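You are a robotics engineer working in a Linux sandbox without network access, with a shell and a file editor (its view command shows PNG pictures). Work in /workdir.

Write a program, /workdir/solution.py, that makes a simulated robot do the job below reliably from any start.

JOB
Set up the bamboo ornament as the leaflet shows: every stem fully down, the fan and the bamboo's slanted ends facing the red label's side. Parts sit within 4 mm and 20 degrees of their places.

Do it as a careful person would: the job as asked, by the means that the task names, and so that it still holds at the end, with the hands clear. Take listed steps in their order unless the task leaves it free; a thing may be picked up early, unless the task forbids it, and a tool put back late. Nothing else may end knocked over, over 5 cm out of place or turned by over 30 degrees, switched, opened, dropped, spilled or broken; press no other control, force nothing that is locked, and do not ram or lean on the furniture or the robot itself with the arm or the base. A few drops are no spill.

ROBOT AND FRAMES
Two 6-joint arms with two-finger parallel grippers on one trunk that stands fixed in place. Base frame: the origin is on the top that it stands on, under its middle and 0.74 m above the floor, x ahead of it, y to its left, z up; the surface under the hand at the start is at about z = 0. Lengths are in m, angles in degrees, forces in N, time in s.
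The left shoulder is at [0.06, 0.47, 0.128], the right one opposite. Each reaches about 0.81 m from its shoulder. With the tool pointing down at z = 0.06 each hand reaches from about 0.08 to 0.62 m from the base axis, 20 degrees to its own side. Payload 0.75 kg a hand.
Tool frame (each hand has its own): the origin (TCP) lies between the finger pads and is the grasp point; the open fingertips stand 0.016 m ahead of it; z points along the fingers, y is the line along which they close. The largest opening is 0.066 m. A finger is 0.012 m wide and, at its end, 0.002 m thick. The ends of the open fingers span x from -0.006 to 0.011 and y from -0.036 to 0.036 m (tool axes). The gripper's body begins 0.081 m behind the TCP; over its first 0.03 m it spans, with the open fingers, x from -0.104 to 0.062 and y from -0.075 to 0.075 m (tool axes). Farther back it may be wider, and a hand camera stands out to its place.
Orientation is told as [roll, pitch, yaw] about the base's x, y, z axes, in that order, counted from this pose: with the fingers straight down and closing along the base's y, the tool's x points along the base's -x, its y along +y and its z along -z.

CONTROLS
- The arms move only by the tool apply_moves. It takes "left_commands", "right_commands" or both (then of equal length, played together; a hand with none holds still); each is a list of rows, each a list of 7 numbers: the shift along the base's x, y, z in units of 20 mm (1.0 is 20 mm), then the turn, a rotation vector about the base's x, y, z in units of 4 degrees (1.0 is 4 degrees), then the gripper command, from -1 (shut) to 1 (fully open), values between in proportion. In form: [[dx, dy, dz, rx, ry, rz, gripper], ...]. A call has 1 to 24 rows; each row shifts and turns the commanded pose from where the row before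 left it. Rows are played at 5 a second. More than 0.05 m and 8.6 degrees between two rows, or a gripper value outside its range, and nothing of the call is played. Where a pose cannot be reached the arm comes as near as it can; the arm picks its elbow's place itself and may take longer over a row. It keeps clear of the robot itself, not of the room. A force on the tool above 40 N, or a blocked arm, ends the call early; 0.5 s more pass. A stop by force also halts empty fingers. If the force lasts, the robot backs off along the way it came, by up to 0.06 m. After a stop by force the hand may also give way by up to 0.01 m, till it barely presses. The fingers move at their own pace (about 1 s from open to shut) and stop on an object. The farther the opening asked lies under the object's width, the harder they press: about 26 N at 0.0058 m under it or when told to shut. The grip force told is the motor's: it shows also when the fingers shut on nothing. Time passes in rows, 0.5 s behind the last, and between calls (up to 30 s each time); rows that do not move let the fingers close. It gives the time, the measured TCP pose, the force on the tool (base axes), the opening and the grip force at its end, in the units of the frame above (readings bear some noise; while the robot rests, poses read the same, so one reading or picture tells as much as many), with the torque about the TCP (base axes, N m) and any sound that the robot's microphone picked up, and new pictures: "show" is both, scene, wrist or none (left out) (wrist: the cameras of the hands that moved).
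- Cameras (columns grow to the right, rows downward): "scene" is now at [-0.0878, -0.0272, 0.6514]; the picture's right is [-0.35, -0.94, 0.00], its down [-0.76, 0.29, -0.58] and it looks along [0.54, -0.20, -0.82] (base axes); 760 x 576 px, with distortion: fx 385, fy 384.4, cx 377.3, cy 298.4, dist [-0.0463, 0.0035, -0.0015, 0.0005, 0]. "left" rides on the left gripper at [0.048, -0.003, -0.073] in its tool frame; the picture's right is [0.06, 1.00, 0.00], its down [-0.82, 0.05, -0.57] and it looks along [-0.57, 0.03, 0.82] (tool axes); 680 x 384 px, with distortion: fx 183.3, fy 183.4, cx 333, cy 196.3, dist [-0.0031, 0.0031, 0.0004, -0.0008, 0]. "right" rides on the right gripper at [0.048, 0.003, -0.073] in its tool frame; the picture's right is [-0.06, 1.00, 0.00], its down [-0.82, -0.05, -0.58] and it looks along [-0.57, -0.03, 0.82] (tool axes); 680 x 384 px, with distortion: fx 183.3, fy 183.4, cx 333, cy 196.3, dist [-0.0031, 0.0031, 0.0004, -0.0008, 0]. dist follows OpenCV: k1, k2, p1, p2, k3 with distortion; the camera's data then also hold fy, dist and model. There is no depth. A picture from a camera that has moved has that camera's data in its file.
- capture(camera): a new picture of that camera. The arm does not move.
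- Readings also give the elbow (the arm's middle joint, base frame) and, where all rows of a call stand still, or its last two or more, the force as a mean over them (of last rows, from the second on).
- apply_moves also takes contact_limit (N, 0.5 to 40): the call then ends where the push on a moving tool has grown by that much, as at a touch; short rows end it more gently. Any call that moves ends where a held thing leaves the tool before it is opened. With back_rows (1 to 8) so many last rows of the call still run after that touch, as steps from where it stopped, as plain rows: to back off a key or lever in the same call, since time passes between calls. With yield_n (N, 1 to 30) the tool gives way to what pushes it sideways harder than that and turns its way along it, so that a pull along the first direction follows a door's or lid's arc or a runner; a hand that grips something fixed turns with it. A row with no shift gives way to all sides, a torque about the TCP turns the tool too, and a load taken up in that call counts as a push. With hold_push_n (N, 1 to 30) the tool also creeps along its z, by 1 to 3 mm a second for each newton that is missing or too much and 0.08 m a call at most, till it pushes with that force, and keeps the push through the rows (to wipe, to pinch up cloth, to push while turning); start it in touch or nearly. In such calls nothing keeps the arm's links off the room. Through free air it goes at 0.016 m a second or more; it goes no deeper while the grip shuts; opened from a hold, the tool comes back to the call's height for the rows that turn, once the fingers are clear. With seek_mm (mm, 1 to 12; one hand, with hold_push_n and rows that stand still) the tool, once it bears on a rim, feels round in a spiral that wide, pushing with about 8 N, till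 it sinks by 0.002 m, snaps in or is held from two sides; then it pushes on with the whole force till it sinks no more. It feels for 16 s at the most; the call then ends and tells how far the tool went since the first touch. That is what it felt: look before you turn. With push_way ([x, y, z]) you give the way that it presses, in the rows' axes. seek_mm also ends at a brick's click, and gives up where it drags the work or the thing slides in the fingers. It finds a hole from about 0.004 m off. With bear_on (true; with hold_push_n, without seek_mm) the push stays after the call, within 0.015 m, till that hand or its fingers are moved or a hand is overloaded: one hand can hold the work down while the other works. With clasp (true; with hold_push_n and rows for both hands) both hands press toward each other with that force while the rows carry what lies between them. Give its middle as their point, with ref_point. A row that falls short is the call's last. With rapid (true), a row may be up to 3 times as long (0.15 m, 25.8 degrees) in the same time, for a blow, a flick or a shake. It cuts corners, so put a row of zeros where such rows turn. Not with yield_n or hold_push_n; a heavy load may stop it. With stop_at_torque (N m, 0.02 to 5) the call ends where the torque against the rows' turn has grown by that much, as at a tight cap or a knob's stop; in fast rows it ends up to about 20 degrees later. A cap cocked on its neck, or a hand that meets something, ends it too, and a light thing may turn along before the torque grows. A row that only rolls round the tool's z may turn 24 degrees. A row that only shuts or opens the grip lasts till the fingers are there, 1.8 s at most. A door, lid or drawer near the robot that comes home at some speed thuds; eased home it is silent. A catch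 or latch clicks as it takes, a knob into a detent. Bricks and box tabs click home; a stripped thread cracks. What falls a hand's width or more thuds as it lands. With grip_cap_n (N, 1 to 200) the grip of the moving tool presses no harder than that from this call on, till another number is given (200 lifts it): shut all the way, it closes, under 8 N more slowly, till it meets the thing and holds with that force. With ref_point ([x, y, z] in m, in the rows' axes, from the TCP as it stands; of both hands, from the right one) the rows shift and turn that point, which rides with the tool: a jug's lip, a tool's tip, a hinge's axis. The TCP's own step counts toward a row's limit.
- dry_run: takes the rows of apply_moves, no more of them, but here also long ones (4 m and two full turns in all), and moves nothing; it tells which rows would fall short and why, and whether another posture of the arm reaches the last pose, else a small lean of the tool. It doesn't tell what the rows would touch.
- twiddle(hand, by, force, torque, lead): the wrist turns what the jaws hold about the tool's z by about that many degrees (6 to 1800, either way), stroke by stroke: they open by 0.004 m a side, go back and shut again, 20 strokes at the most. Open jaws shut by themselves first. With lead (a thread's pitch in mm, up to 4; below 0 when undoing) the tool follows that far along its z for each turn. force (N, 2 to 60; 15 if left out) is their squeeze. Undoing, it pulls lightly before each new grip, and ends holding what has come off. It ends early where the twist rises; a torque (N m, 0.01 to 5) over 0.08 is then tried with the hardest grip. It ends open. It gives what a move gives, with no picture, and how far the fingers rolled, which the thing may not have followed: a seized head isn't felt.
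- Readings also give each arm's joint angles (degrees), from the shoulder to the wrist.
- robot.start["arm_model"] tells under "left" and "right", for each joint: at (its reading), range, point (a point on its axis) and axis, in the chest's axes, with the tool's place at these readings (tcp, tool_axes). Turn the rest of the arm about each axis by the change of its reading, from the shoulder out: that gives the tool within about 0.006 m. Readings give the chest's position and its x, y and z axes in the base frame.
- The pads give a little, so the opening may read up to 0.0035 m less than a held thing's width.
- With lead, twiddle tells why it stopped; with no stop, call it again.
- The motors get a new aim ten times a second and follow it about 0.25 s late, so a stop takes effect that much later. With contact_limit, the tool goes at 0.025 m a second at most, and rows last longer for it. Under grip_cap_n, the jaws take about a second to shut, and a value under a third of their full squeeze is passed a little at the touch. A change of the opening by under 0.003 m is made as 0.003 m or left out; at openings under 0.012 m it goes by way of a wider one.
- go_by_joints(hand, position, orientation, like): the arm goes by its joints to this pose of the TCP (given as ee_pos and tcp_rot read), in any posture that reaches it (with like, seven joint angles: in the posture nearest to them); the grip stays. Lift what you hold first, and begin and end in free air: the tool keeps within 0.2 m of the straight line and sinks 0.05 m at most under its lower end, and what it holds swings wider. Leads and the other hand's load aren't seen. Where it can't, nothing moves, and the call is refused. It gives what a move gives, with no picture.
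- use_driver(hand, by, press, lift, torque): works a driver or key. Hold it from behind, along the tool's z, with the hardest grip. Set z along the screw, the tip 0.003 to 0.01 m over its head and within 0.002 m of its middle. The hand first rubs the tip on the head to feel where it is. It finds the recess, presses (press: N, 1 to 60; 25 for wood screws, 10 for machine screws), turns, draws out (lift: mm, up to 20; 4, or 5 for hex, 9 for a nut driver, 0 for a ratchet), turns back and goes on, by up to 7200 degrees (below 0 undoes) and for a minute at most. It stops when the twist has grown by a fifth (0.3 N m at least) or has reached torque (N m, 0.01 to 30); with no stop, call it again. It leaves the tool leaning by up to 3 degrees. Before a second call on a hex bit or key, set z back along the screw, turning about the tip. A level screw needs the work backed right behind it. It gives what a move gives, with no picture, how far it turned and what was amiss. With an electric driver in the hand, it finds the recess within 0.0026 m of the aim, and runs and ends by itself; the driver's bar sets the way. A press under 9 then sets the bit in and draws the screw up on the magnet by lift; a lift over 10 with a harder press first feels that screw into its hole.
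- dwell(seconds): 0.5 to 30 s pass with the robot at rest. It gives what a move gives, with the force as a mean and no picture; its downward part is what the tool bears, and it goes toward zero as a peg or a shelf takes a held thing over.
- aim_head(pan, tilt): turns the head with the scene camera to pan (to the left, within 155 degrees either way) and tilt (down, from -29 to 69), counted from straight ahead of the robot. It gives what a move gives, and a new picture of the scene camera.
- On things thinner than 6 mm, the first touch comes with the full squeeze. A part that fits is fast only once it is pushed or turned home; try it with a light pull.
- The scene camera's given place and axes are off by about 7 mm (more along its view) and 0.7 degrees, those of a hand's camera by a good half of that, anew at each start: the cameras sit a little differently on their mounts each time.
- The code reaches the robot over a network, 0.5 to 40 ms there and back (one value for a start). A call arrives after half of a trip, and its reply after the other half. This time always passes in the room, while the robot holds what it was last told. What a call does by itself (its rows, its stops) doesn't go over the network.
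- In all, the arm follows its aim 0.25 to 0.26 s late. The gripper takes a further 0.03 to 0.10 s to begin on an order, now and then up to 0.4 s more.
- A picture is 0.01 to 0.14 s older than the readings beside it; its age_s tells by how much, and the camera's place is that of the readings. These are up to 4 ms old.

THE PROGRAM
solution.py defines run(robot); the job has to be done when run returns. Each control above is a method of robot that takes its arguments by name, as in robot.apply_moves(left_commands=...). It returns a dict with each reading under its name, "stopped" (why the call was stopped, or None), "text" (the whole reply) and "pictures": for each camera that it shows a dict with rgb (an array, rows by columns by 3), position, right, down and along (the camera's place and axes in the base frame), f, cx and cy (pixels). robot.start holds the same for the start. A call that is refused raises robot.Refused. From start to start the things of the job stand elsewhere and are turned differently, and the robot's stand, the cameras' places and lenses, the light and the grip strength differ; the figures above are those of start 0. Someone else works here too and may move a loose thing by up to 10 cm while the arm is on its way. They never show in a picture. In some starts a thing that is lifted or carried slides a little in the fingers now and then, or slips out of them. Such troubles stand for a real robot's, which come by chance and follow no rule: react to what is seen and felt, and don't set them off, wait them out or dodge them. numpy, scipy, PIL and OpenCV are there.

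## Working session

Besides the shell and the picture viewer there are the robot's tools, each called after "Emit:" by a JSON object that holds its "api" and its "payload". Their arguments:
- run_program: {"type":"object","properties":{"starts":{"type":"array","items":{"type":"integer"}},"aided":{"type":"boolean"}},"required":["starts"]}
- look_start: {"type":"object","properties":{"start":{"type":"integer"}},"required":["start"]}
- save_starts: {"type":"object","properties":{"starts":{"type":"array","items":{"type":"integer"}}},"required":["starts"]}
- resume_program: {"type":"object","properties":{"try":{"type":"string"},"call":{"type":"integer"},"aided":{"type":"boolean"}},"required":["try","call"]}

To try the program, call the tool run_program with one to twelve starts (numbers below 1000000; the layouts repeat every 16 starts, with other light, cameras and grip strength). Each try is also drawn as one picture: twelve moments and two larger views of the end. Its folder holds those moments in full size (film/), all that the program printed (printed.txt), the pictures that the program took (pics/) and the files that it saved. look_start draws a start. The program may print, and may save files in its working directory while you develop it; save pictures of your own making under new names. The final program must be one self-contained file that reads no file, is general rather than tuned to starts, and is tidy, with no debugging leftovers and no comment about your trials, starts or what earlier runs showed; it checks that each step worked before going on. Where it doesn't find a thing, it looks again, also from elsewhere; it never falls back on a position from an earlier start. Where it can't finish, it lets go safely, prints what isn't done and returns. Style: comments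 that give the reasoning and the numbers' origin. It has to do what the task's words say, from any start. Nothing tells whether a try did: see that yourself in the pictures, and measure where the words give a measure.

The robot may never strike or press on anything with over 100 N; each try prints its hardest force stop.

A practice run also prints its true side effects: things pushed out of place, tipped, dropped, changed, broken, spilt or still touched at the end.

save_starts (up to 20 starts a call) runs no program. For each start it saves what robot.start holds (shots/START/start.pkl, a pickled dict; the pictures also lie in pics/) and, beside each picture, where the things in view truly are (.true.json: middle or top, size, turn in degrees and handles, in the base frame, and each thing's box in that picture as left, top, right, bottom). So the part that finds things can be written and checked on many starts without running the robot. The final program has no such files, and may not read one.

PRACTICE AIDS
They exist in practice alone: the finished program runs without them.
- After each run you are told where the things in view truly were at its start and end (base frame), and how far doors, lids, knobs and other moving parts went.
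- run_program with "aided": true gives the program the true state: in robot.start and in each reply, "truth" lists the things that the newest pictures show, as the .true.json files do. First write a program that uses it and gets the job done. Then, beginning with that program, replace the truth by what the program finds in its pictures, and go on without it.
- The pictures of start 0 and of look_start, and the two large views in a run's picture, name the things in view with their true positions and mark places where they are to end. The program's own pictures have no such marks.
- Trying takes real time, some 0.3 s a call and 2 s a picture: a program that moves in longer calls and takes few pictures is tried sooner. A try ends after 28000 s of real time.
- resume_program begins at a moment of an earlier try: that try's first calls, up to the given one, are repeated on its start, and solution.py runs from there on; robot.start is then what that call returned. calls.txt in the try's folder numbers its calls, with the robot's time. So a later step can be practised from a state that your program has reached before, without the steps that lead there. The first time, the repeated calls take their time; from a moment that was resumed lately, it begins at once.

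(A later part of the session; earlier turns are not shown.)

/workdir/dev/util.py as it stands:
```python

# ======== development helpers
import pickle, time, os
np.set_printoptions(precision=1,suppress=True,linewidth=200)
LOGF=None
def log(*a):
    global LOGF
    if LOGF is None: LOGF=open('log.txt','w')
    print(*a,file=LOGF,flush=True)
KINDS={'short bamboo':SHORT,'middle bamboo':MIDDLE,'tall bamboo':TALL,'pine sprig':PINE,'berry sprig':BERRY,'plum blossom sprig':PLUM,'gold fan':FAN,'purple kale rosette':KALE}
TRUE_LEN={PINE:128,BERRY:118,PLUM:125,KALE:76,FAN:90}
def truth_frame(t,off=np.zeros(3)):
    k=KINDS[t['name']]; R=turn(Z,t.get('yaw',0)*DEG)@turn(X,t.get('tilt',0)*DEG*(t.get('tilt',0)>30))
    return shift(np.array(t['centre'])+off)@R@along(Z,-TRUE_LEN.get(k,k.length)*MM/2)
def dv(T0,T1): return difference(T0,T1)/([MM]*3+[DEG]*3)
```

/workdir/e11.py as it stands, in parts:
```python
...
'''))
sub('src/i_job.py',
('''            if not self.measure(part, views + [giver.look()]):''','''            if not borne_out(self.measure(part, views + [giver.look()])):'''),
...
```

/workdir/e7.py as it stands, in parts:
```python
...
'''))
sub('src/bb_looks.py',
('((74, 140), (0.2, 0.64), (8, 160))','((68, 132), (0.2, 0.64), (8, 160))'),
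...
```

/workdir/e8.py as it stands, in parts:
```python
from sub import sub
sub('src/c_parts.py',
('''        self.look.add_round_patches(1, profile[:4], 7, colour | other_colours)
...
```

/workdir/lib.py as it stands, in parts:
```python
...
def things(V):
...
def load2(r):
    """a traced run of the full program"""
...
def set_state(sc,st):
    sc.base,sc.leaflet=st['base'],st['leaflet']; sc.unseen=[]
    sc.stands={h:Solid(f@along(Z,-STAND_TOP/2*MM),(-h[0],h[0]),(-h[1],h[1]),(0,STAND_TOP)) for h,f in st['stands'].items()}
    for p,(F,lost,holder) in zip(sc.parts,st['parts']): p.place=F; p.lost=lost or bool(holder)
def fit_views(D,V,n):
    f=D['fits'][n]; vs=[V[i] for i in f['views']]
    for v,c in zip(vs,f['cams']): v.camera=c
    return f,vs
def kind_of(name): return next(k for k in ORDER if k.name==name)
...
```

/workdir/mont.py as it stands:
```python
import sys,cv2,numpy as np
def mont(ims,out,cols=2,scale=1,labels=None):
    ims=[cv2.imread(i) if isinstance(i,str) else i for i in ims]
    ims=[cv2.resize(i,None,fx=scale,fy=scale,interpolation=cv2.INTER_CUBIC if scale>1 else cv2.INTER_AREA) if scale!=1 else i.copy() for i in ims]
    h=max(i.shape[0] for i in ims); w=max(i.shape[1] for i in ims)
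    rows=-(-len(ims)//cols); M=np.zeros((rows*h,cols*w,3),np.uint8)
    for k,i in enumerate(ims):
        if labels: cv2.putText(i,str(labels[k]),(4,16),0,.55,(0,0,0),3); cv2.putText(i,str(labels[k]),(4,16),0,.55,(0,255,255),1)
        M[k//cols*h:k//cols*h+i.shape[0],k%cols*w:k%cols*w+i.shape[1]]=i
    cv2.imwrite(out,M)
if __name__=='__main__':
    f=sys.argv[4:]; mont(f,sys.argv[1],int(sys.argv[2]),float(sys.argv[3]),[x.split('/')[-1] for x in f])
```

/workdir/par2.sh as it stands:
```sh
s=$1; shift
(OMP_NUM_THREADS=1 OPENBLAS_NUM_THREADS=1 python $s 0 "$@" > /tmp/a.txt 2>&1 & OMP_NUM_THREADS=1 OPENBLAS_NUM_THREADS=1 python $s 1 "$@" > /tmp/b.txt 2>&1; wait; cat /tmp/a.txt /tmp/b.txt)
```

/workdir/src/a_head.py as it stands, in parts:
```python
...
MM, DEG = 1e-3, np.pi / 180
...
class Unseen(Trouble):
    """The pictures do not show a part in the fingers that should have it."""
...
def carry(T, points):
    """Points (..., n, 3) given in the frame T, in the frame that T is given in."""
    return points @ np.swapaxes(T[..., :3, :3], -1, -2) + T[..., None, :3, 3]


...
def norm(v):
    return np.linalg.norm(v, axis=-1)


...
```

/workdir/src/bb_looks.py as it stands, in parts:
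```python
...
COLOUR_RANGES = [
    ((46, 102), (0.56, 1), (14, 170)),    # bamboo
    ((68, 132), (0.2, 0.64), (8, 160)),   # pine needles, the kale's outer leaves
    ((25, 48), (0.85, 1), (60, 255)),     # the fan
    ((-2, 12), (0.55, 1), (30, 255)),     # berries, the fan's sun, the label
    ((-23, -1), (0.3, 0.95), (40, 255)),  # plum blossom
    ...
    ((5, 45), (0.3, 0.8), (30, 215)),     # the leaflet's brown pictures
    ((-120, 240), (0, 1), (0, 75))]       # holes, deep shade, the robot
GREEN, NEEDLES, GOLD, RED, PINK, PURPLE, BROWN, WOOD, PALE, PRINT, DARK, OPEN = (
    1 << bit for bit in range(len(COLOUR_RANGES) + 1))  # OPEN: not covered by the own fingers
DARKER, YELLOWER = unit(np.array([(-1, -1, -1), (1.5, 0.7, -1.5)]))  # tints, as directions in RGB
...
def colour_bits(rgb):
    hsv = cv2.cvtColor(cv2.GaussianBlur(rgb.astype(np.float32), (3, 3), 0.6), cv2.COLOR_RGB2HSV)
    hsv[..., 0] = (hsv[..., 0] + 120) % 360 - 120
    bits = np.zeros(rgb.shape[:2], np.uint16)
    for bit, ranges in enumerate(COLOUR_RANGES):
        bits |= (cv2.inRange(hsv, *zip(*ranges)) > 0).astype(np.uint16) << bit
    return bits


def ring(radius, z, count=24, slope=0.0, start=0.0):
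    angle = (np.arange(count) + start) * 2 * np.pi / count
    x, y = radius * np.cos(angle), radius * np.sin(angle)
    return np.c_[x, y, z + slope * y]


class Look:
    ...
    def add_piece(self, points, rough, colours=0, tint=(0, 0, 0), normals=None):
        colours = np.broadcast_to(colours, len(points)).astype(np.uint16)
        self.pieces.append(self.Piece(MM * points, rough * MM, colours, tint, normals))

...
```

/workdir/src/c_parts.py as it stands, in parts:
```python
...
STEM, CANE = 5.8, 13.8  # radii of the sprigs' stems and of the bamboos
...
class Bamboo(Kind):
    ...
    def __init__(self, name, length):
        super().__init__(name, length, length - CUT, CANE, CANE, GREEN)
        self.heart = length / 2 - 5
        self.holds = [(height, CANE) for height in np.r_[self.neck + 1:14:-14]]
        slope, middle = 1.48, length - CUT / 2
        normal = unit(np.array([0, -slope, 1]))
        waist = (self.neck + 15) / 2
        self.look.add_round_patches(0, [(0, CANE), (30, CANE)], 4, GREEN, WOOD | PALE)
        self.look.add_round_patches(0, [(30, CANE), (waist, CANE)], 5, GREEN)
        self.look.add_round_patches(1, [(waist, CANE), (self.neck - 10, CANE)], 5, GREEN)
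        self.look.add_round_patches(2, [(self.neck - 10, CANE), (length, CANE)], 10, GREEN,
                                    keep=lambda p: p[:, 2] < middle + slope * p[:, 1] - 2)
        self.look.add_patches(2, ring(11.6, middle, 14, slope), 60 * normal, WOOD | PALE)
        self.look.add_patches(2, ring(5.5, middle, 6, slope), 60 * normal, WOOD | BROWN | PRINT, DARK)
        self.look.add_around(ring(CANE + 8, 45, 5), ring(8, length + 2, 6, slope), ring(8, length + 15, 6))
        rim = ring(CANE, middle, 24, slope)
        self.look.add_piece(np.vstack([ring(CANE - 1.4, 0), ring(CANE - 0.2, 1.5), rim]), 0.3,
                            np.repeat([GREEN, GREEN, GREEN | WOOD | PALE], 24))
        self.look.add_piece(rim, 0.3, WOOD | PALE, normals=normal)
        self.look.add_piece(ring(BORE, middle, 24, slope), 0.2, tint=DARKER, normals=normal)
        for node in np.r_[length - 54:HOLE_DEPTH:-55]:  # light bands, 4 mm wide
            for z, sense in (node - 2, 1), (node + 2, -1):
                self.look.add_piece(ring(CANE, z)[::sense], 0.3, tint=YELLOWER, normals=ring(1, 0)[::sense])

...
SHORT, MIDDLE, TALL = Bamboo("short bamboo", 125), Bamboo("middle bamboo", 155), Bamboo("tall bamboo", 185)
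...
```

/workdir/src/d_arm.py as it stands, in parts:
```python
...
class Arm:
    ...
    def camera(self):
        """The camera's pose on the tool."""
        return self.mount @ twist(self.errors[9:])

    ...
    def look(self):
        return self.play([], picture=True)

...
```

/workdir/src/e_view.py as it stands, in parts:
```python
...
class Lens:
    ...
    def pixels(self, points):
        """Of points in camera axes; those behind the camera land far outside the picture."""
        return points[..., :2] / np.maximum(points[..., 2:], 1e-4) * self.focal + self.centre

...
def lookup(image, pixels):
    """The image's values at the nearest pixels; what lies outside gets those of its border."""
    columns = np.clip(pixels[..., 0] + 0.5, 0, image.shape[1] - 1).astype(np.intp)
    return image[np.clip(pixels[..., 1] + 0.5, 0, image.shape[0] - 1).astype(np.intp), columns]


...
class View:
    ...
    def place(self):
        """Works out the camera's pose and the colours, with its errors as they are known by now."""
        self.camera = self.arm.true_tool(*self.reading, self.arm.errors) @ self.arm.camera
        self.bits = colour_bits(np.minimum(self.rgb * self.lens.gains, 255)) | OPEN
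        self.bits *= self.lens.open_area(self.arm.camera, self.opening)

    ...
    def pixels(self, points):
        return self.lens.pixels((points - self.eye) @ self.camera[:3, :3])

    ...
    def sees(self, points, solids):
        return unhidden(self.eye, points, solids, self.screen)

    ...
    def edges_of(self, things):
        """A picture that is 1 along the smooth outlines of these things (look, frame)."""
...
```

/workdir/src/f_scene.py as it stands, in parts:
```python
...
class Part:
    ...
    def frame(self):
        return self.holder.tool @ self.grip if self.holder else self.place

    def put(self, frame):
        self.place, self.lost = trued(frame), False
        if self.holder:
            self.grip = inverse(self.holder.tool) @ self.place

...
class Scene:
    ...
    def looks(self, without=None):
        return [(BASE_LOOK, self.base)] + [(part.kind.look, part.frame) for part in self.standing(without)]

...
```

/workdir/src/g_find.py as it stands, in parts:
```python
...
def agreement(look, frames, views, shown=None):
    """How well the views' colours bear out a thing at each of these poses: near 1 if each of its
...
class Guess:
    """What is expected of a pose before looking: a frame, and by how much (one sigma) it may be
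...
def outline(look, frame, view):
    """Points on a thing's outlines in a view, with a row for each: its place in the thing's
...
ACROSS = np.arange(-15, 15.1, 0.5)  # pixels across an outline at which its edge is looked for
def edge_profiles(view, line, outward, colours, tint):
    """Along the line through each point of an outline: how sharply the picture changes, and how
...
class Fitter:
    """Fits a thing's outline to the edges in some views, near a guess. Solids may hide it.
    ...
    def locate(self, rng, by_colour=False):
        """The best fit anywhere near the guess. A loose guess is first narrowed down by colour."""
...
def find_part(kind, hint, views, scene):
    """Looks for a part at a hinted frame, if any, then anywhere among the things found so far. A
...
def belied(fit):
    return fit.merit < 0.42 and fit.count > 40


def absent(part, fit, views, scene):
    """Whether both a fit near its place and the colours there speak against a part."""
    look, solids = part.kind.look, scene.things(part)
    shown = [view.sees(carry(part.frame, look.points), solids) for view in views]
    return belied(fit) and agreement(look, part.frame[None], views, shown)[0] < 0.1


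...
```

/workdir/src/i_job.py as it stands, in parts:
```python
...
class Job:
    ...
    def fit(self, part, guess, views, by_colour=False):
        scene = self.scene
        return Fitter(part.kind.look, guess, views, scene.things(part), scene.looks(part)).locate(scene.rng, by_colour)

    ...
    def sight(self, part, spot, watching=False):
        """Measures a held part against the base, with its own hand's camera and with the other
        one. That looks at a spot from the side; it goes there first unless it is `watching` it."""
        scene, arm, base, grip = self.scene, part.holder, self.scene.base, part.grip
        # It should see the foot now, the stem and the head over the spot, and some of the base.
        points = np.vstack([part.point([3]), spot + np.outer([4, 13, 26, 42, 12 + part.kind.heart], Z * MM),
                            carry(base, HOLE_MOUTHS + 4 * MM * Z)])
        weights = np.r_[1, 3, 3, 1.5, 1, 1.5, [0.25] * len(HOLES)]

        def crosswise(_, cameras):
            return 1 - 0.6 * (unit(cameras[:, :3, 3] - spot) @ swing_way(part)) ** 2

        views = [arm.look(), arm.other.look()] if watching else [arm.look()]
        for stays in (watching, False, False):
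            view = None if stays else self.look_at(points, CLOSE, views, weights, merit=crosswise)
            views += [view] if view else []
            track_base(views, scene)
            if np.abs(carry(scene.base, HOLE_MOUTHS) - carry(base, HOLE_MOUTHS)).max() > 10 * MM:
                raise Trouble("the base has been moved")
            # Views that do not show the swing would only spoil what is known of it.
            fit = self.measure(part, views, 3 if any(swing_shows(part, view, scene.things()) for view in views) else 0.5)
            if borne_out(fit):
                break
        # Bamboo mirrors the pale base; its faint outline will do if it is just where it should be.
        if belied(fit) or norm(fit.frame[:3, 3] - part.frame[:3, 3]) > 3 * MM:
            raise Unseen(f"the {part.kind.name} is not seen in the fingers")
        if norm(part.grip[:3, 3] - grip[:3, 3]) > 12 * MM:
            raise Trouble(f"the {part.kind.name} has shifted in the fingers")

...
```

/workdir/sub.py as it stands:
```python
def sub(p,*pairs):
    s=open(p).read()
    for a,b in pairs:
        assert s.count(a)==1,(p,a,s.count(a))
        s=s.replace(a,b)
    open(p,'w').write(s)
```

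```bash
cd /workdir && ls runs | tr '\n' ' '; echo; grep -l "left the tool\|slipped" runs/*/printed.txt runs/*/log.txt 2>/dev/null; cat dev/trace.py; cat src/h_plan.py
```

```text
002_start8 004_start0 005_start0 006_start10 006_start3 006_start8 007_start0 007_start15 008_start32 008_start33 008_start34 008_start35 008_start36 008_start37 008_start38 008_start39 009_start40 009_start41 009_start42 009_start43 009_start44 009_start45 009_start46 009_start47 010_start0 010_start3 011_start0 011_start15 012_start0 012_start15 013_start1 013_start15 013_start6 013_start7 014_start1 014_start15 014_start7 015_start48 015_start50 015_start51 015_start52 015_start53 015_start56 015_start57 015_start58 015_start60 015_start61 015_start62 015_start91 016_start57 016_start58 017_start50 017_start52 017_start57 017_start58 017_start61 017_start62 017_start67 017_start71 
runs/017_start57/printed.txt
runs/017_start57/log.txt


# ======== development trace (not part of the final program)
import pickle, time, os, functools, traceback
np.set_printoptions(precision=1, suppress=True, linewidth=250)
_LOG = []
def log(*a):
    if not _LOG: _LOG.append(open('log.txt', 'w'))
    print(*a, file=_LOG[0], flush=True)
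_T = dict(views=[], moves=[], fits=[], time=0, truth=[], job=None, depth=0, calls=0)
_NAMES = {'purple kale rosette': 'kale rosette'}
def dv(a, b): return difference(a, b) / ([MM] * 3 + [DEG] * 3)
def _state(sc):
    return dict(base=sc.base, leaflet=sc.leaflet, stands={h: s.frame for h, s in sc.stands.items()},
                parts=[(None if p.frame is None else p.frame.copy(), p.lost, p.holder and p.holder.side) for p in sc.parts])
_call = Arm.call
def _call2(self, control, **k):
    r = _call(self, control, **k); _T['time'] = r['time']; _T['calls'] += 1
    if r.get('truth'): _T['truth'] = r['truth']
    if r.get('heard'): log('   HEARD', r['heard'], r['time'], 'call', _T['calls'])
    if r.get('stopped'): log('   STOPPED', r['stopped'], r['time'], 'call', _T['calls'], self.width, self.force)
    _T['reply'] = r; _T['moves'].append((self.side, k.get(self.side + '_commands'), self.reading, self.force, self.width, r['time'], r['stopped'], _T.get('tag'), self.load and self.load.kind.name))
    return r
Arm.call = _call2
_vinit = View.__init__
def _vinit2(self, arm, reply):
    _vinit(self, arm, reply); self.n = len(_T['views'])
    _T['views'].append(dict(tag=_T.get('tag', ''), side=arm.side, reading=self.reading, opening=self.opening, screen=self.screen, call=_T['calls'],
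                            jpg=cv2.imencode('.png', self.rgb)[1], truth=reply.get('truth'), t=reply['time'], state=_state(arm.scene)))
View.__init__ = _vinit2
def _truth_of(part):
    sc = _T['job'].scene
    c = [t for t in _T['truth'] if _NAMES.get(t['name'], t['name']) == part.kind.name]
    b = [t for t in _T['truth'] if t['name'] == 'ornament base']
    if b: _T['off'] = sc.base[:3, 3] - np.array(b[0]['centre']) * [1, 1, 0]
    if not c or part.frame is None or 'off' not in _T: return ''
    L = {PINE: 128, BERRY: 118, PLUM: 125, KALE: 76}.get(part.kind, part.kind.length)
    mine = part.point(L / 2); t = min(c, key=lambda t: norm(t['centre'] + _T['off'] - mine))
    return 'TRUE %s tilt %s/%.0f yaw %s/%.0f' % ((t['centre'] + _T['off'] - mine) / MM, t.get('tilt'), np.arccos(part.frame[2, 2]) / DEG, t.get('yaw'), heading(part.frame) / DEG)
_locate = Fitter.locate
def _locate2(self, rng, by_colour=False):
    f = _locate(self, rng, by_colour); guess, views = self.guess, self.views
    name = next((k.name for k in ORDER if k.look is self.look), 'block')
    _T['fits'].append(dict(name=name, views=[getattr(v, 'n', -1) for v in views], cams=[v.camera for v in views], guess=guess.frame, pivot=guess.pivot, spread=guess.spread, frame=f.frame, support=f.merit, tag=_T.get('tag')))
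    if _T.get('tag') not in ('take_stock', 'survey'):
        extra = ''
        if _T.get('part') is not None and _T['part'].kind.look is self.look:
            p = _T['part']; q = Part(p.kind, f.frame); extra = _truth_of(q)
            if not p.holder: extra += ' col %.2f' % agreement(self.look, f.frame[None], views, [v.sees(carry(f.frame, self.look.points), self.solids) for v in views])[0]
        log('      fit#%d' % (len(_T['fits']) - 1), name[:5], [getattr(v, 'n', -1) for v in views], '%.2f/%d' % (f.merit, f.count), 'BLIND' * bool(0.4 * DEG < guess.spread[4] < 0.6 * DEG), f.steps * guess.spread / ([MM] * 3 + [DEG] * 3), extra)
    return f
Fitter.locate = _locate2
_jfit = Job.fit
def _jfit2(self, part, *a, **k):
    _T['part'] = part
    try: return _jfit(self, part, *a, **k)
    finally: _T['part'] = None
Job.fit = _jfit2
_find_part = find_part
def find_part(kind, hint, views, scene):
    f = _find_part(kind, hint, views, scene)
    log('    find', kind.name, len(views), f and '%.2f/%d' % (f.merit, f.count), f and f.frame[:3, 3] / MM, f and f.frame[:3, 2])
    return f
_calibrate = calibrate
def calibrate(arms, s):
    r = _calibrate(arms, s); _T['cal'] = r[1]; return r
_track = track_base
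def track_base(views, scene):
    b = scene.base; r = _track(views, scene); d = dv(b, scene.base)[[0, 1, 5]]
    if not r or np.abs(d).max() > 1: log('      base', r, d)
    return r
def _wrap(cls, name, before=None, after=None):
    f = getattr(cls, name)
    @functools.wraps(f)
    def g(self, *a, **k):
        old = _T.get('tag'); 
        if before: _T['tag'] = name; log('[%.0f c%d cpu%.0f r%d]' % (_T['time'], _T['calls'], time.process_time(), time.time() % 100000), name, before(self, *a, **k))
        try: r = f(self, *a, **k)
        finally: _T['tag'] = old
        if after: log('    ', name, '->', after(self, r, *a, **k))
        return r
    setattr(cls, name, g)
def _foot(job, part, mouth): return (part.point(0) - mouth) / MM
def _stock(j):
    return '\n' + '\n'.join('       %s %s %s' % (p.kind.name, 'LOST' if p.lost else '%s %s %.0f' % (p.frame[:3, 3] / MM, p.frame[:3, 2], heading(p.frame) / DEG), '') for p in j.scene.parts) + '\n       stands %s leaflet %s' % ([(h, s.frame[:2, 3] / MM) for h, s in j.scene.stands.items()], j.scene.leaflet is not None and (j.scene.leaflet[:2, 3] / MM, round(heading(j.scene.leaflet) / DEG)))
_wrap(Job, 'survey', lambda j: '', lambda j, r: (_T['cal'].round(2).tolist(), j.scene.base[:2, 3] / MM, heading(j.scene.base) / DEG, [a.errors[:6] / DEG for a in j.arms]))
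_wrap(Job, 'take_stock', lambda j, v: len(v), lambda j, r, v: _stock(j))
_wrap(Job, 'search', lambda j: '')
_wrap(Job, 'inspect', lambda j: '', lambda j, r: j.missing())
_wrap(Job, 'fill', lambda j, h: '================ %d %s' % (h, ORDER[h].name))
_wrap(Job, 'pick', lambda j, arm, p, w, a: (arm.side, p.kind.name, 'h%d t%d d%d az%d' % (GRASPS[p.kind].height[w], GRASPS[p.kind].tilt[w], GRASPS[p.kind].depth[w], a * 10), _truth_of(p)),
      lambda j, r, arm, p, w, a: 'width %.1f force %s' % (arm.width / MM, arm.force))
_wrap(Job, 'insert', lambda j, p, h, t: (p.holder.side, 'turned %.0f' % (t / DEG)))
_wrap(Job, 'hand_over', lambda j, p: '')
_wrap(Job, 'put_down', lambda j, p: '')
_wrap(Job, 'recover', lambda j, t, regrasp: ('TROUBLE', t, [a.width for a in j.arms]))
_wrap(Job, 'sight', None, lambda j, r, p, h, watching=False: 'foot %s axis %s' % (_foot(j, p, h), p.frame[:2, 2] / DEG))
_wrap(Job, 'verify', None, lambda j, r, ps, v: '; '.join('%s %s z %.1f yaw %.0f' % (p.kind.name[:5], 'LOST' if p.lost else '', p.frame[2, 3] / MM - HOLE_FLOOR, wrapped(heading(p.frame) - heading(j.scene.base)) / DEG) for p in ps))
_wrap(Plan, 'first_grasp', None, lambda p, r: 'cost %.1f' % r[0])
_wrap(Plan, 'seating', None, lambda p, r: 'cost %.1f' % r[0])
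_lower, _nudge, _settle, _setop = Job.lower, Arm.nudge, Arm.settle, Arm.set_opening
def _lower2(self, part, hole, aside):
    _T['low'] = (self, part, hole); _T['steps'] = []
    try: return _lower(self, part, hole, aside)
    finally: _T['low'] = None; log('     lower', ' '.join(_T['steps']))
def _nudge2(self, offset):
    _nudge(self, offset)
    if _T.get('low'): _T['steps'].append('(%.1f %.1f %.1f|%.1f)' % (*_foot(*_T['low']), self.force[2]))
def _settle2(self, goal, within):
    a = dv(ORIGIN, inverse(goal) @ self.tool); n = _T['calls']; _settle(self, goal, within)
    log('       settle', a, _T['calls'] - n, dv(ORIGIN, inverse(goal) @ self.tool))
def _setop2(self, o):
    _setop(self, o)
    if o == 0: log('       shut %.1f' % (self.width / MM), _T['reply'][self.side + '_grasp_force'])
Job.lower, Arm.nudge, Arm.settle, Arm.set_opening = _lower2, _nudge2, _settle2, _setop2
_jinit = Job.__init__
def _jinit2(self, robot): _jinit(self, robot); _T['job'] = self
Job.__init__ = _jinit2
_run = run
def run(robot):
    try: _run(robot)
    except Exception: log(traceback.format_exc()); raise
    finally:
        j = _T['job']; log('END', _T['time'], _T['calls'], 'pictures', len(_T['views']), 'cpu', time.process_time(), 'r', time.time() % 100000, j.missing())
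        pickle.dump(dict(views=_T['views'], fits=_T['fits'], moves=_T['moves'], errors={a.side: a.errors for a in j.arms}, start=robot.start, base=j.scene.base), open('views.pkl', 'wb'))
# ---------------------------------------------------------------- where to look from

def outlooks(arm, targets, distances, shun_other):
    """Postures, clear of everything, from which the arm's camera has one of the targets in the
    open upper part of its picture. Gives them with the camera's poses."""
    count, rng = len(targets), arm.scene.rng
    roll = rng.uniform(-np.pi, np.pi, count) * (rng.random(count) < 0.5)
    tools = (tool_facing(rng.uniform(-np.pi, np.pi, count), rng.uniform(0, 85 * DEG, count))
             @ turn(Z, roll))
    cameras = tools @ arm.camera
    pixels = rng.uniform([0.2, 0.16], [0.8, 0.33], (count, 2)) * arm.lens.size
    rays = unit((cameras[:, :3, :3] @ arm.lens.rays(pixels)[..., None])[..., 0])
    tools[:, :3, 3] = targets - rays * rng.uniform(*distances, (count, 1)) - cameras[:, :3, 3]
    q, room = posture(tools, arm.shoulder)
    good = np.flatnonzero(room > 2 * DEG)[:400]
    good = good[arm.clearance(q[good], shun_other=shun_other) > 16 * MM]
    return q[good], tools[good] @ arm.camera


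def showing(lens, area, cameras, points, near):
    """How well each camera shows each point, from 0 to 1, and from which direction. Beyond `near`
    things get small; flat views come out dark, and steep ones hide a part's stem under its head."""
    toward = cameras[..., None, :3, 3] - points
    inside = lookup(area, lens.pixels(carry(inverse(cameras), points))) > 0
    slope = np.interp(unit(toward)[..., 2], [0.25, 0.5, 0.87, 1], [0.02, 1, 1, 0.35])
    return inside * slope * np.minimum(1, near / norm(toward)) ** 2, unit(toward)


def offers(arm, points, weights, distances, earlier, solids, shun_other=False):
    """Outlooks on some points: postures, camera poses, and how much each adds to earlier views.
    A point that has been seen is worth less, and hardly anything from the same direction."""
    targets = points[arm.scene.rng.choice(len(points), 4000, p=weights / weights.sum())]
    q, cameras = outlooks(arm, targets, distances, shun_other)
    near = np.mean(distances)
    # The arm comes to rest a degree or two off, so the points must be well inside the picture.
    area = cv2.erode(arm.lens.open_area(arm.camera, arm.width), np.ones((21, 21), np.uint8))
    gain, directions = showing(arm.lens, area, cameras, points, near)
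    for view in earlier:
        seen, direction = showing(view.lens, view.bits, view.camera, points, near)
        alike = np.exp(-norm(directions - direction) ** 2 / 0.6)
        gain *= 1 - seen * view.sees(points, solids) * (0.3 + 0.65 * alike)
    best = np.argsort(-gain @ weights)[:max(60, 4000 // len(points))]
    screen = arm.other.screen(arm.other.ahead[:1]) if shun_other else None
    free = unhidden(cameras[best, :3, 3], points, solids, screen)
    return q[best], cameras[best], (gain[best] * free) @ weights


# ---------------------------------------------------------------- how to hold a part

AZIMUTHS = np.arange(0, 360, 10) * DEG
BACK_OFF = 45 * MM              # the fingers come and go along their own axis from this far
HOVER = (HOLE_DEPTH + 12) * MM  # over its seat, a part waits 12 mm above the hole
LET_GO = 12 * MM                # it is let go this far above its seat, and slides down the rest
SPARE = 10 * MM                 # the fingers open at least this much wider than what they take
REPICK, HANDOVER = 6, 12        # what these detours cost, on the scale of ease()


class Grasps:
    """The ways to hold a kind of part. Each has a height on its axis, a tilt (0: from the top,
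    180: from the foot) and a depth (how far the TCP goes past the axis), and comes in all
    AZIMUTHS round the axis. `tools` are the tool's poses in the part's frame."""

    def __init__(self, kind):
        hold, self.tilt, self.depth = grid(range(len(kind.holds)), np.r_[0:91:10, 110, 130, 155, 180],
                                           [-12, -7, 0]).T
        self.height, half = np.array(kind.holds)[hold.astype(int)].T
        self.width = 2 * half * MM
        self.tools = (along(Z, self.height[:, None] * MM) @ tool_facing(AZIMUTHS, self.tilt[:, None] * DEG)
                      @ along(Z, self.depth[:, None] * MM))
        # A hold with the fingertips alone is less sure, and so is one from the side: there the
        # part can swing about the line between the pads, and the arm is at its softest.
        self.cost = (self.depth / 9) ** 2 + np.sin(self.tilt * DEG) ** 2
        own = kind.solids(ORIGIN)
        self.usable = np.zeros(self.tools.shape[:2], bool)
        for n, tools in enumerate(self.tools):
            if self.depth[n] < -10 and half[n] > STEM:
                continue
            tools = tools if kind.depth else tools[:1]
            shut, apart = gripper_balls(self.width[n] + 3 * MM), gripper_balls(self.width[n] + SPARE)
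            coming = tools[:, None] @ along(Z, np.linspace(0, -BACK_OFF, 4))
            self.usable[n] = ((gaps(carry(tools, shut[:, :3]), shut[:, 3], own).min(-1) > 0)
                              & (gaps(carry(coming, apart[:, :3]), apart[:, 3], own).min((1, 2)) > 4 * MM))

    def rate(self, rating, wanted):
        """Applies a rating to the wanted grasps; gives a table (way, azimuth) of costs."""
        costs = np.full(self.usable.shape, np.inf)
        for width in np.unique(self.width):
            chosen = np.broadcast_to(wanted, costs.shape) & (self.width == width)[:, None]
            if chosen.any():
                costs[chosen] = rating(self.tools[chosen], width)
        return costs


GRASPS = {kind: Grasps(kind) for kind in set(ORDER)}


def ease(arm, stages, solids, shun_other=False):
    """Rates short straight moves that belong together. A stage is (tool poses, opening).
    Gives a cost for each move, infinite where it cannot be made."""
    q, room = posture(np.array([tools for tools, _ in stages]), arm.shoulder)
    swing, room = np.abs(q - q[0]).max((0, 2)), room.min(0)
    gap = np.where((room > 0) & (swing < 55 * DEG), AMPLE, -1.0)
    for postures, (_, opening) in zip(q, stages):
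        alive = np.flatnonzero(gap > 0)
        for some in np.array_split(alive, len(alive) // 600 + 1):
            gap[some] = np.minimum(gap[some], arm.clearance(postures[some], gripper_balls(opening),
                                                            solids, shun_other))
    cost = (6 * np.exp(-gap.clip(0) / (5 * MM)) + 1.5 * np.exp(-room.clip(0) / (7 * DEG))
            + (swing / (35 * DEG)) ** 2
            + sum(4 * np.exp(-(norm((q[0] - bad) * arm.LEVERS) / 0.12) ** 2) for bad in arm.shunned))
    return np.where(gap > 1 * MM, cost, np.inf)


def backed_off(tools, share=1.0):
    return tools @ along(Z, -share * BACK_OFF)


def open_stages(tools, width):
    return [(backed_off(tools, share), width + SPARE) for share in (0, 0.5, 1)]


def best_opening(arm, tool, width, solids):
    """The opening that leaves as much room inside the fingers as outside, up to 14 mm a side."""
    q = posture(backed_off(tool, np.linspace(0, 1, 4)), arm.shoulder)[0]
    return max(np.minimum(width + np.r_[8:29:4] * MM, WIDEST), key=lambda opening: min(
        (opening - width) / 2, arm.clearance(q, gripper_balls(opening), solids).min()))


def placing_ease(arm, part, hole, tools, width):
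    """For grasps given as tool poses in the frame of the hole's seat."""
    seat = arm.scene.seat(hole)
    return ease(arm, open_stages(seat @ along(Z, LET_GO) @ tools, width)
                + [(seat @ along(Z, HOVER) @ tools, width)], arm.scene.obstacles(part))


def way_out(part):
    """The shift that frees a part: up its axis out of a hole, else straight up."""
    return (part.frame[:3, 2] if part.upright else Z) * HOVER


def picking_ease(arm, part, tools, width):
    tools = part.frame @ tools
    cost = ease(arm, open_stages(tools, width) + [(shift(way_out(part)) @ tools, width)],
                arm.scene.obstacles(part, LOW_TABLE))
    tips = gripper_balls(width + SPARE)[[0, 3, len(FINGER_BALLS), len(FINGER_BALLS) + 3], :3]
    return np.where(carry(tools, tips)[..., 2].min(-1) > 2 * MM, cost, np.inf)


def best_of(tables):
    """The cheapest entry of {arm: costs (way, azimuth)}: cost, arm, way, azimuth."""
    arm = min(tables, key=lambda arm: tables[arm].min())
    return tables[arm].min(), arm, *np.unravel_index(tables[arm].argmin(), tables[arm].shape)


class Plan:
    """The costs of bringing a part into its hole. One that no hand can put in facing the right
    way goes in turned and is picked up again. `whim` adds chance, so that a new try differs."""

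    def __init__(self, arms, part, hole, whim):
        self.arms, self.part, self.hole, self.whim = arms, part, hole, whim
        self.grasps = grasps = GRASPS[part.kind]
        self.holding = np.where(grasps.usable, grasps.cost[:, None], np.inf)
        self.holding += whim * arms[0].scene.rng.random(self.holding.shape)
        placing = {arm: grasps.rate(lambda *grasp: placing_ease(arm, part, hole, *grasp),
                                    grasps.usable.any(1, keepdims=True)) for arm in arms}
        count = len(AZIMUTHS)
        # What is left to do once it is in the hole, turned by each of the AZIMUTHS.
        self.turning = np.zeros(count)
        if part.kind.faces:
            once = REPICK + np.array([min((self.holding + costs + np.roll(costs, -n, 1)).min()
                                          for costs in placing.values()) for n in range(count)])
            once[::count // part.kind.faces] = 0
            self.turning = np.min([once[n] + np.roll(once, n) for n in range(count)], 0)
        # What is left to do once a hand has it in each grasp.
        self.home = {arm: np.min([np.roll(costs, -n, 1) + self.turning[n] for n in range(count)], 0)
                     for arm, costs in placing.items()}

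    def taking_over(self, taker, tool, width):
        """The costs (way, azimuth) of taking the part out of a hand that has it at `tool`.
        If the taker cannot place it either, it hands it back in another grasp."""
        giver = np.vstack([np.c_[carry(frame, balls[:, :3]), balls[:, 3]] for frame, opening in
                           open_stages(tool, width)[::2] for balls in [gripper_balls(opening)]])

        def rating(tools, width):
            balls = gripper_balls(width + SPARE)
            centres = carry(np.array([tools, backed_off(tools, 0.6)]), balls[:, :3])
            gap = gaps(centres, balls[:, 3], [], (giver[:, :3], giver[:, 3])).min((0, 2))
            return np.where(gap > 4 * MM, 8 * np.exp(-gap.clip(0) / (6 * MM)), np.inf)

        costs = self.holding + np.minimum(self.home[taker], 2 * HANDOVER)
        draw = costs + 5 * taker.scene.rng.random(costs.shape)
        return costs + self.grasps.rate(rating, np.isfinite(costs) & (draw <= np.sort(draw, None)[800]))

    def first_grasp(self):
        """Cost, arm, way and azimuth of the best way to pick the part up."""
        grasps = self.grasps
        # A lying part that is taken far from its middle may swing down as it is lifted.
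        lever = (grasps.height[:, None] - self.part.kind.length / 2) * norm(self.part.frame[:2, 2])
        picking = {arm: self.holding + (lever / 30) ** 2
                   + grasps.rate(lambda *grasp: picking_ease(arm, self.part, *grasp), grasps.usable)
                   for arm in self.arms}
        totals = {arm: picking[arm] + self.home[arm] for arm in self.arms}
        if best_of(totals)[0] > HANDOVER + 6:
            for arm, costs in picking.items():
                for way in np.argsort(costs.min(1))[:14]:
                    grasp = way, costs[way].argmin()
                    if np.isfinite(costs[grasp]):
                        rest = self.taking_over(arm.other, grasps.tools[grasp], grasps.width[way]).min()
                        totals[arm][grasp] = min(totals[arm][grasp], costs[grasp] + HANDOVER + rest)
        return best_of(totals)

    def seating(self):
        """Cost and turn of the best way to put the part in as it is held."""
        arm = self.part.holder
        costs = (placing_ease(arm, self.part, self.hole, turn(Z, AZIMUTHS) @ inverse(self.part.grip), arm.width)
                 + self.turning + self.whim * arm.scene.rng.random(len(AZIMUTHS)))
        return costs.min(), AZIMUTHS[costs.argmin()]

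    def meeting(self):
        """Where both hands can have the held part: its frame, and the taker's way and azimuth."""
        giver, taker, grasps = self.part.holder, self.part.holder.other, self.grasps
        rng, solids, held = giver.scene.rng, giver.scene.obstacles(), inverse(self.part.grip)
        costs, found = self.taking_over(taker, held, giver.width), []
        for grasp in zip(*np.unravel_index(np.argsort(costs, None)[:30], costs.shape)):
            # Between the arms and low, so that it would not fall far.
            frames = (pose(Rotation.random(3000, rng).as_matrix(),
                           rng.uniform([0.15, -0.2, 0.1], [0.42, 0.2, 0.3], (3000, 3)))
                      @ along(Z, -self.part.kind.heart * MM))
            hands = (giver, held, giver.width), (taker, grasps.tools[grasp], grasps.width[grasp[0]])
            for arm, tool, _ in hands:
                frames = frames[posture(frames @ tool, arm.shoulder)[1] > 5 * DEG]
            frames = frames[giver.clearance(posture(frames @ held, giver.shoulder)[0], shun_other=False) > 20 * MM]
            if len(frames):
                total = (costs[grasp] + 4 * frames[:, 2, 3]
                         + sum(ease(arm, open_stages(frames @ tool, width), solids) for arm, tool, width in hands))
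                found.append((total.min(), frames[total.argmin()], *grasp))
        cost, *best = min(found, key=lambda entry: entry[0], default=[np.inf])
        if not np.isfinite(cost):
            raise Trouble(f"the {self.part.kind.name} cannot be handed over as it is held")
        return best


def resting_place(part):
    """The tool pose that lays a held part as low as it can on a free piece of the table."""
    arm, count = part.holder, 6000
    rng, solids = arm.scene.rng, arm.scene.obstacles(table=LOW_TABLE)
    tools = (tool_facing(rng.uniform(-np.pi, np.pi, count), rng.uniform(0, 80 * DEG, count))
             @ turn(Z, rng.uniform(-np.pi, np.pi, count)))
    balls = arm.on_tool()
    lowest = (carry(tools, balls[:, :3])[..., 2] - balls[:, 3]).min(1)
    tools[:, :3, 3] = np.c_[rng.uniform([0.1, -0.35], [0.45, 0.12], (count, 2)), 3 * MM - lowest]
    tools = tools[posture(tools, arm.shoulder)[1] > 0]
    own = part.balls_in(part.grip)
    centres = carry(tools, own[:, :3])
    cost = (ease(arm, open_stages(tools, arm.width) + [(shift(HOVER * Z) @ tools, arm.width)], solids)
            + centres[..., 2].mean(1) / (5 * MM)
            + (AMPLE - gaps(centres, own[:, 3], solids[:-1]).min(1)) / (2 * MM))
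    if not np.isfinite(cost).any():
        raise Trouble(f"there is no room to put the {part.kind.name} down")
    return tools[cost.argmin()]
```

```bash
cd /workdir && cp -r src src_old6 && python - <<'E'
from sub import sub
sub('src/bb_looks.py',
("""    ((-120, 240), (0, 1), (0, 75))]       # holes, deep shade, the robot
""","""    ((-120, 240), (0, 1), (0, 75))]       # holes, deep shade, the robot
LIT_GREEN = ((68, 105), (0.33, 1), (150, 255))  # a bamboo that lies has the lamps full on it
"""),
("""    bits = np.zeros(rgb.shape[:2], np.uint16)
    for bit, ranges in enumerate(COLOUR_RANGES):
        bits |= (cv2.inRange(hsv, *zip(*ranges)) > 0).astype(np.uint16) << bit
""","""    bits = np.zeros(rgb.shape[:2], np.uint16)
    for bit, ranges in [*enumerate(COLOUR_RANGES), (0, LIT_GREEN)]:
        bits |= (cv2.inRange(hsv, *zip(*ranges)) > 0).astype(np.uint16) << bit
"""))
sub('src/c_parts.py',
("""        self.look.add_piece(np.vstack([ring(CANE - 1.4, 0), ring(CANE - 0.2, 1.5), rim]), 0.3,
                            np.repeat([GREEN, GREEN, GREEN | WOOD | PALE], 24))
""","""        # Rings along its length keep its sides in the outline where one end is behind the camera.
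        tube = np.vstack([ring(CANE - 1.4, 0)] + [ring(CANE - 0.2, z) for z in np.r_[1.5:self.neck:35]])
        self.look.add_piece(np.vstack([tube, rim]), 0.3,
                            np.repeat([GREEN, GREEN | WOOD | PALE], [len(tube), len(rim)]))
"""))
sub('src/i_job.py',
("""        if belied(fit) or norm(fit.frame[:3, 3] - part.frame[:3, 3]) > 3 * MM:
            raise Unseen(f"the {part.kind.name} is not seen in the fingers")
""","""        if absent(part, fit, views, scene) or norm(fit.frame[:3, 3] - part.frame[:3, 3]) > 3 * MM:
            raise Unseen(f"the {part.kind.name} is not seen in the fingers")
        part.put(fit.frame)
"""))
E
sed -n 80,140p lib.py; cat t62.py | head -60
```

```text
    c=np.array([[0,0,p.kind.length*MM/2]]); d=(carry(F,c)-carry(p.frame,c))[0]/MM
    return d,np.arccos(np.clip(F[:3,2]@p.frame[:3,2],-1,1))/DEG,(wrapped((heading(F)-heading(p.frame))*(2 if p.kind is FAN else 1))/(2 if p.kind is FAN else 1)/DEG if p.kind.faces else 0)
def paint(v):
    im=(cv2.cvtColor(v.rgb,cv2.COLOR_RGB2GRAY)[...,None]*np.ones(3)*.3).astype(np.uint8)
    for b,c in [(PALE,(200,200,200)),(WOOD,(120,190,210)),(BROWN,(20,70,140)),(NEEDLES,(200,160,0)),(GREEN,(0,220,0)),(GOLD,(0,255,255)),(RED,(0,0,255)),(PINK,(200,130,255)),(PURPLE,(255,0,150))]: im[v.bits&b>0]=c
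    im[v.bits==0]=0
    return im

def load2(r):
    """a traced run of the full program"""
    if not r.startswith('/'): r=glob.glob(f'/workdir/runs/*{r}')[-1]
    D=pickle.load(open(f'{r}/views.pkl','rb')); rob=types.SimpleNamespace(start=D['start']); scene=Scene()
    arms={s:Arm(rob,s,scene) for s in('right','left')}; arms['right'].other,arms['left'].other=arms['left'],arms['right']
    for s in arms: arms[s].errors=D['errors'][s]
    class VS:
        def __init__(s): s.c={}
        def __len__(s): return len(D['views'])
        def __getitem__(s,n):
            if isinstance(n,slice): return [s[i] for i in range(*n.indices(len(s)))]
            if n not in s.c:
                d=D['views'][n]
                v=View.__new__(View); v.arm=arms[d['side']]; v.lens=v.arm.lens; v.__dict__.update({k:d[k] for k in d if k not in('side','jpg')}); v.rgb=cv2.imdecode(d['jpg'],1); v.n=n; v.place(); v.bits=(colour_bits(v.rgb)|OPEN)*v.lens.open_area(v.arm.camera,v.opening); s.c[n]=v
            return s.c[n]
    return D,scene,arms,VS()
def set_state(sc,st):
    sc.base,sc.leaflet=st['base'],st['leaflet']; sc.unseen=[]
    sc.stands={h:Solid(f@along(Z,-STAND_TOP/2*MM),(-h[0],h[0]),(-h[1],h[1]),(0,STAND_TOP)) for h,f in st['stands'].items()}
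    for p,(F,lost,holder) in zip(sc.parts,st['parts']): p.place=F; p.lost=lost or bool(holder)
def fit_views(D,V,n):
    f=D['fits'][n]; vs=[V[i] for i in f['views']]
    for v,c in zip(vs,f['cams']): v.camera=c
    return f,vs
def kind_of(name): return next(k for k in ORDER if k.name==name)
def restore(r,view,call=None):
    """the state at a view (or at a later call with the same grips)"""
    D,sc,arms,V=load2(r); v=V[view]; set_state(sc,v.state); mv=D['moves']
    def at(c):
        for a in arms.values():
            for m in mv[:c][::-1]:
                if m[0]==a.side: a.reading=m[2]; a.width=m[4]; a.opening=m[4]; break
    at(v.call)
    for p,s in zip(sc.parts,v.state['parts']):
        if s[2]: p.lost=False; p.pass_to(arms[s[2]])
    if call: at(call)
    return D,sc,arms,V
def blockers(arm,q,lim=.02):
    c,r=arm_balls(q,arm.shoulder,arm.on_tool())
    for s in arm.scene.obstacles():
        d=s.distance(c)-r
        if d.min()<lim: print('   solid',(s.frame[:3,3]/MM).round().tolist(),(s.half/MM).round().tolist(),'ball',d.argmin(),'of',len(c),round(d.min()/MM))
    oc,orr=arm.other.claim(); d=cdist(c,oc)-orr-r[:,None]
    if d.min()<lim: print('   other',round(d.min()/MM))
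# inventory benchmark on traced runs: all survey views, and the first round only
from lib import *
R=['012_start0','012_start15','013_start1','013_start6','013_start7']+['015_start%d'%s for s in(48,50,51,52,53,56,57,58,60,61,62,91)]
half=int(sys.argv[1]); step=int(sys.argv[2])
tot=[]
for r in R[half::2]:
    D,sc,arms,V=load2(r); S=[V[i] for i,d in enumerate(D['views']) if d['tag']=='survey']
    set_state(sc,D["views"][len(S)]["state"])
    if 'balance' in globals():
        for a in arms.values(): balance(a.lens,[v for v in S if v.arm is a],sc.base)
        for v in S: v.place()
    b=[t for v in S for t in v.truth or [] if t['name']=='ornament base'][0]; sc.T=shift(sc.base[:3,3]-np.array(b['centre'])*[1,1,0]); lf=sc.leaflet
    true_scene(sc,S); t0=time.time(); o=[]; S=S[::step]
    me=Scene(); me.base=sc.base; me.leaflet=lf
    for part in sorted(me.parts,key=lambda p:(p.kind is PINE,-p.kind.length)):
        k=part.kind; f=find_part(k,None,S,me)
        if f is None: o.append(k.name[:4]+' none'); tot.append((0,0)); continue
        vs=best_views(S,axis_points(k,f.frame),5); ag=agreement(k.look,f.frame[None],vs,[v.sees(carry(f.frame,k.look.points),me.things()) for v in vs])[0]
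        if f.merit>.62*k.plain: part.put(f.frame)
        p=min([p for p in sc.parts if p.kind is k],key=lambda p:norm(p.point(50)-f.frame[:3,3])); d,t,y=err(p,f.frame)
        good=norm(d)<10 and t<15; tot.append((good,f.merit/k.plain))
        if not good or f.merit<.8*k.plain or ag<.25: o.append('%s %.0f/%.0f/%.0f [%.2f c%.2f]'%(k.name[:4],norm(d),t,y,f.merit/k.plain,ag))
    print(r[-2:],'; '.join(o),'%.1fs'%(time.time()-t0),flush=True)
tot=np.array(tot); print('good %d/%d  mean merit %.3f  false accepted %d'%(tot[:,0].sum(),len(tot),tot[tot[:,0]>0,1].mean(),((tot[:,0]==0)&(tot[:,1]>.62)).sum()))
```

```bash
cd /workdir && cat > t72.py <<'E'
from lib import *
D,sc,arms,V=load2('017_start57')
for n in (93,97,101,105,459):
    f,vs=fit_views(D,V,n); k=kind_of(f['name']); set_state(sc,max(vs,key=lambda v:v.n).state)
    me=[p for p in sc.parts if p.kind is k][0]
    g=Guess(f['guess'],f['pivot'],f['spread'][:3]/MM,f['spread'][3:]/DEG)
    r=Fitter(k.look,g,vs,sc.things(me),sc.looks(me)).locate(sc.rng)
    ag=agreement(k.look,r.frame[None],vs,[v.sees(carry(r.frame,k.look.points),sc.things(me)) for v in vs])[0]
    print(n,'%.2f -> %.2f/%d'%(f['support'],r.merit,r.count),np.round(r.steps*g.spread/([MM]*3+[DEG]*3),1),'col %.2f'%ag)
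for a,b in (64,69),(87,92),(107,112):
    vs=V[a:b]; set_state(sc,vs[-1].state)
    for p in sc.parts:
        if p.kind is TALL: p.lost=True
    f=find_part(TALL,None,vs,sc); print(a,'%.2f/%d'%(f.merit,f.count),f.frame[:3,3].round(3),f.frame[:3,2].round(2))
E
python t72.py; time bash par2.sh t62.py 1
```

```text
93 0.43 -> 0.41/107 [ 0.8  0.1 -2.1  0.2  2.   1. ] col -0.13
97 0.35 -> 0.38/146 [ 0.3  0.5  0.7  0.   0.3 -2.3] col -0.07
101 0.34 -> 0.39/147 [ 0.5  0.2  0.9 -0.   0.4 -1.9] col -0.08
105 0.35 -> 0.35/151 [ 0.9 -0.2  0.2  0.   0.7 -1. ] col -0.15
459 0.53 -> 0.54/180 [-0.3 -0.2  0.5 -0.   1.1  0.6] col -0.07
64 0.49/337 [0.2 0.  0. ] [-0.7  0.8 -0. ]
87 0.70/394 [0.1 0.2 0. ] [ 0.7 -0.8 -0. ]
107 0.53/343 [0.2 0.  0. ] [-0.7  0.8 -0. ]
t0 gold 1/2/3 [1.07 c0.13]; kale 1/0/0 [0.94 c0.23] 9.6s
t1 midd 1/0/-2 [1.13 c0.21] 11.5s
t7 gold 2/0/-1 [0.98 c-0.01]; kale 1/36/0 [0.97 c0.35] 8.4s
50 midd 1/1/-4 [0.70 c0.30]; gold 1/0/-2 [0.84 c-0.08]; kale 1/0/0 [0.83 c0.20] 11.5s
52 gold 3/5/3 [0.89 c-0.24]; kale 2/0/0 [0.84 c0.03] 9.6s
56 shor 2/0/2 [0.79 c0.09]; gold 2/0/0 [0.88 c0.24]; kale 3/0/0 [1.00 c0.21] 10.2s
58 gold 2/1/-6 [1.11 c0.19] 9.6s
61 shor 2/1/167 [0.42 c-0.02]; plum 1/0/0 [1.04 c0.22] 10.9s
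91 plum 1/0/0 [0.97 c0.19]; gold 2/1/4 [0.96 c-0.04]; kale 2/93/0 [0.86 c0.59] 14.7s
good 79/81  mean merit 0.993  false accepted 2
15 gold 1/0/-0 [1.10 c0.04] 9.2s
t6 shor 1/1/1 [0.90 c0.16]; gold 1/0/-1 [0.76 c-0.12]; pine 6/6/0 [0.74 c0.51] 11.1s
48 plum 7/1/0 [0.99 c0.17]; gold 1/1/-0 [1.04 c0.25] 9.7s
51 shor 2/1/1 [1.02 c0.22]; gold 1/0/-1 [0.99 c0.24]; kale 1/0/0 [1.06 c0.25] 10.5s
53 tall 3/0/1 [0.97 c0.21]; midd 1/0/-1 [0.85 c0.20]; shor 8/0/43 [0.42 c-0.06]; plum 3/0/0 [1.03 c-0.01]; gold 1/0/0 [1.02 c-0.13]; kale 4/0/0 [0.96 c0.08]; pine 12/179/0 [0.79 c0.38] 12.8s
57 kale 3/0/0 [1.02 c0.09] 9.2s
60 tall 2/0/1 [0.78 c0.27]; midd 2/0/-0 [0.79 c0.28]; shor 2/1/-179 [0.23 c-0.20]; plum 4/0/0 [1.12 c0.18]; gold 2/0/-0 [0.89 c0.16] 15.9s
62 gold 0/0/1 [0.94 c-0.13]; kale 1/0/0 [0.98 c0.17]; pine 76/91/0 [1.08 c0.72] 14.6s
good 70/72  mean merit 1.009  false accepted 2
real	1m49.082s
user	3m28.587s
sys	0m2.223s
```

```bash
cd /workdir && cat > t73.py <<'E'
from lib import *
r=sys.argv[1]; D,sc,arms,V=load2(r); ims=[];lab=[]
for n in map(int,sys.argv[2:]):
    f,vs=fit_views(D,V,n); k=kind_of(f['name']); set_state(sc,max(vs,key=lambda v:v.n).state)
    me=min((p for p in sc.parts if p.kind is k),key=lambda p:norm(p.place[:3,3]-f['guess'][:3,3]) if p.place is not None else 9)
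    for v in vs:
        F=f['frame']; tr=outline(k.look,F,v)
        if not len(tr[0]): continue
        free=v.sees(carry(F,tr[0]),sc.things(me)); 
        pts,out,rough,col,tint=(t[free] for t in tr)
        if not len(pts): continue
        px=v.pixels(carry(F,pts)); line=(px[:,None]+out[:,None]*ACROSS[:,None]).astype(np.float32)
        ch,lk=edge_profiles(v,line,out,col,tint); ex=lookup(v.edges_of(sc.looks(me)),line); best=(lk*(1-.85*ex)*(np.abs(ACROSS)<2)).max(1)
        allp=v.pixels(carry(F,tr[0])); c=(allp.min(0)+allp.max(0))/2; h=max((allp.max(0)-allp.min(0)).max()/2*1.2,20); kk=250/h
        M=np.array([[kk,0,250-kk*c[0]],[0,kk,250-kk*c[1]]]); im=cv2.warpAffine(v.rgb[...,::-1],M,(500,500),flags=cv2.INTER_CUBIC)
        for x,y in allp[~free]@M[:,:2].T+M[:,2]: cv2.circle(im,(int(x),int(y)),1,(255,0,0),-1)
        for (x,y),b in zip(px@M[:,:2].T+M[:,2],best): cv2.circle(im,(int(x),int(y)),2,(0,int(min(b*2,1)*255),int(255-min(b*2,1)*255)),-1)
        ims.append(im); lab.append('fit%d v%d n%d m%.2f'%(n,v.n,len(pts),np.log1p(best/.25).mean()))
mont(ims,'v/a.png',3,1,lab)
E
python t73.py 017_start57 93 105
```

```text
(no output)
```

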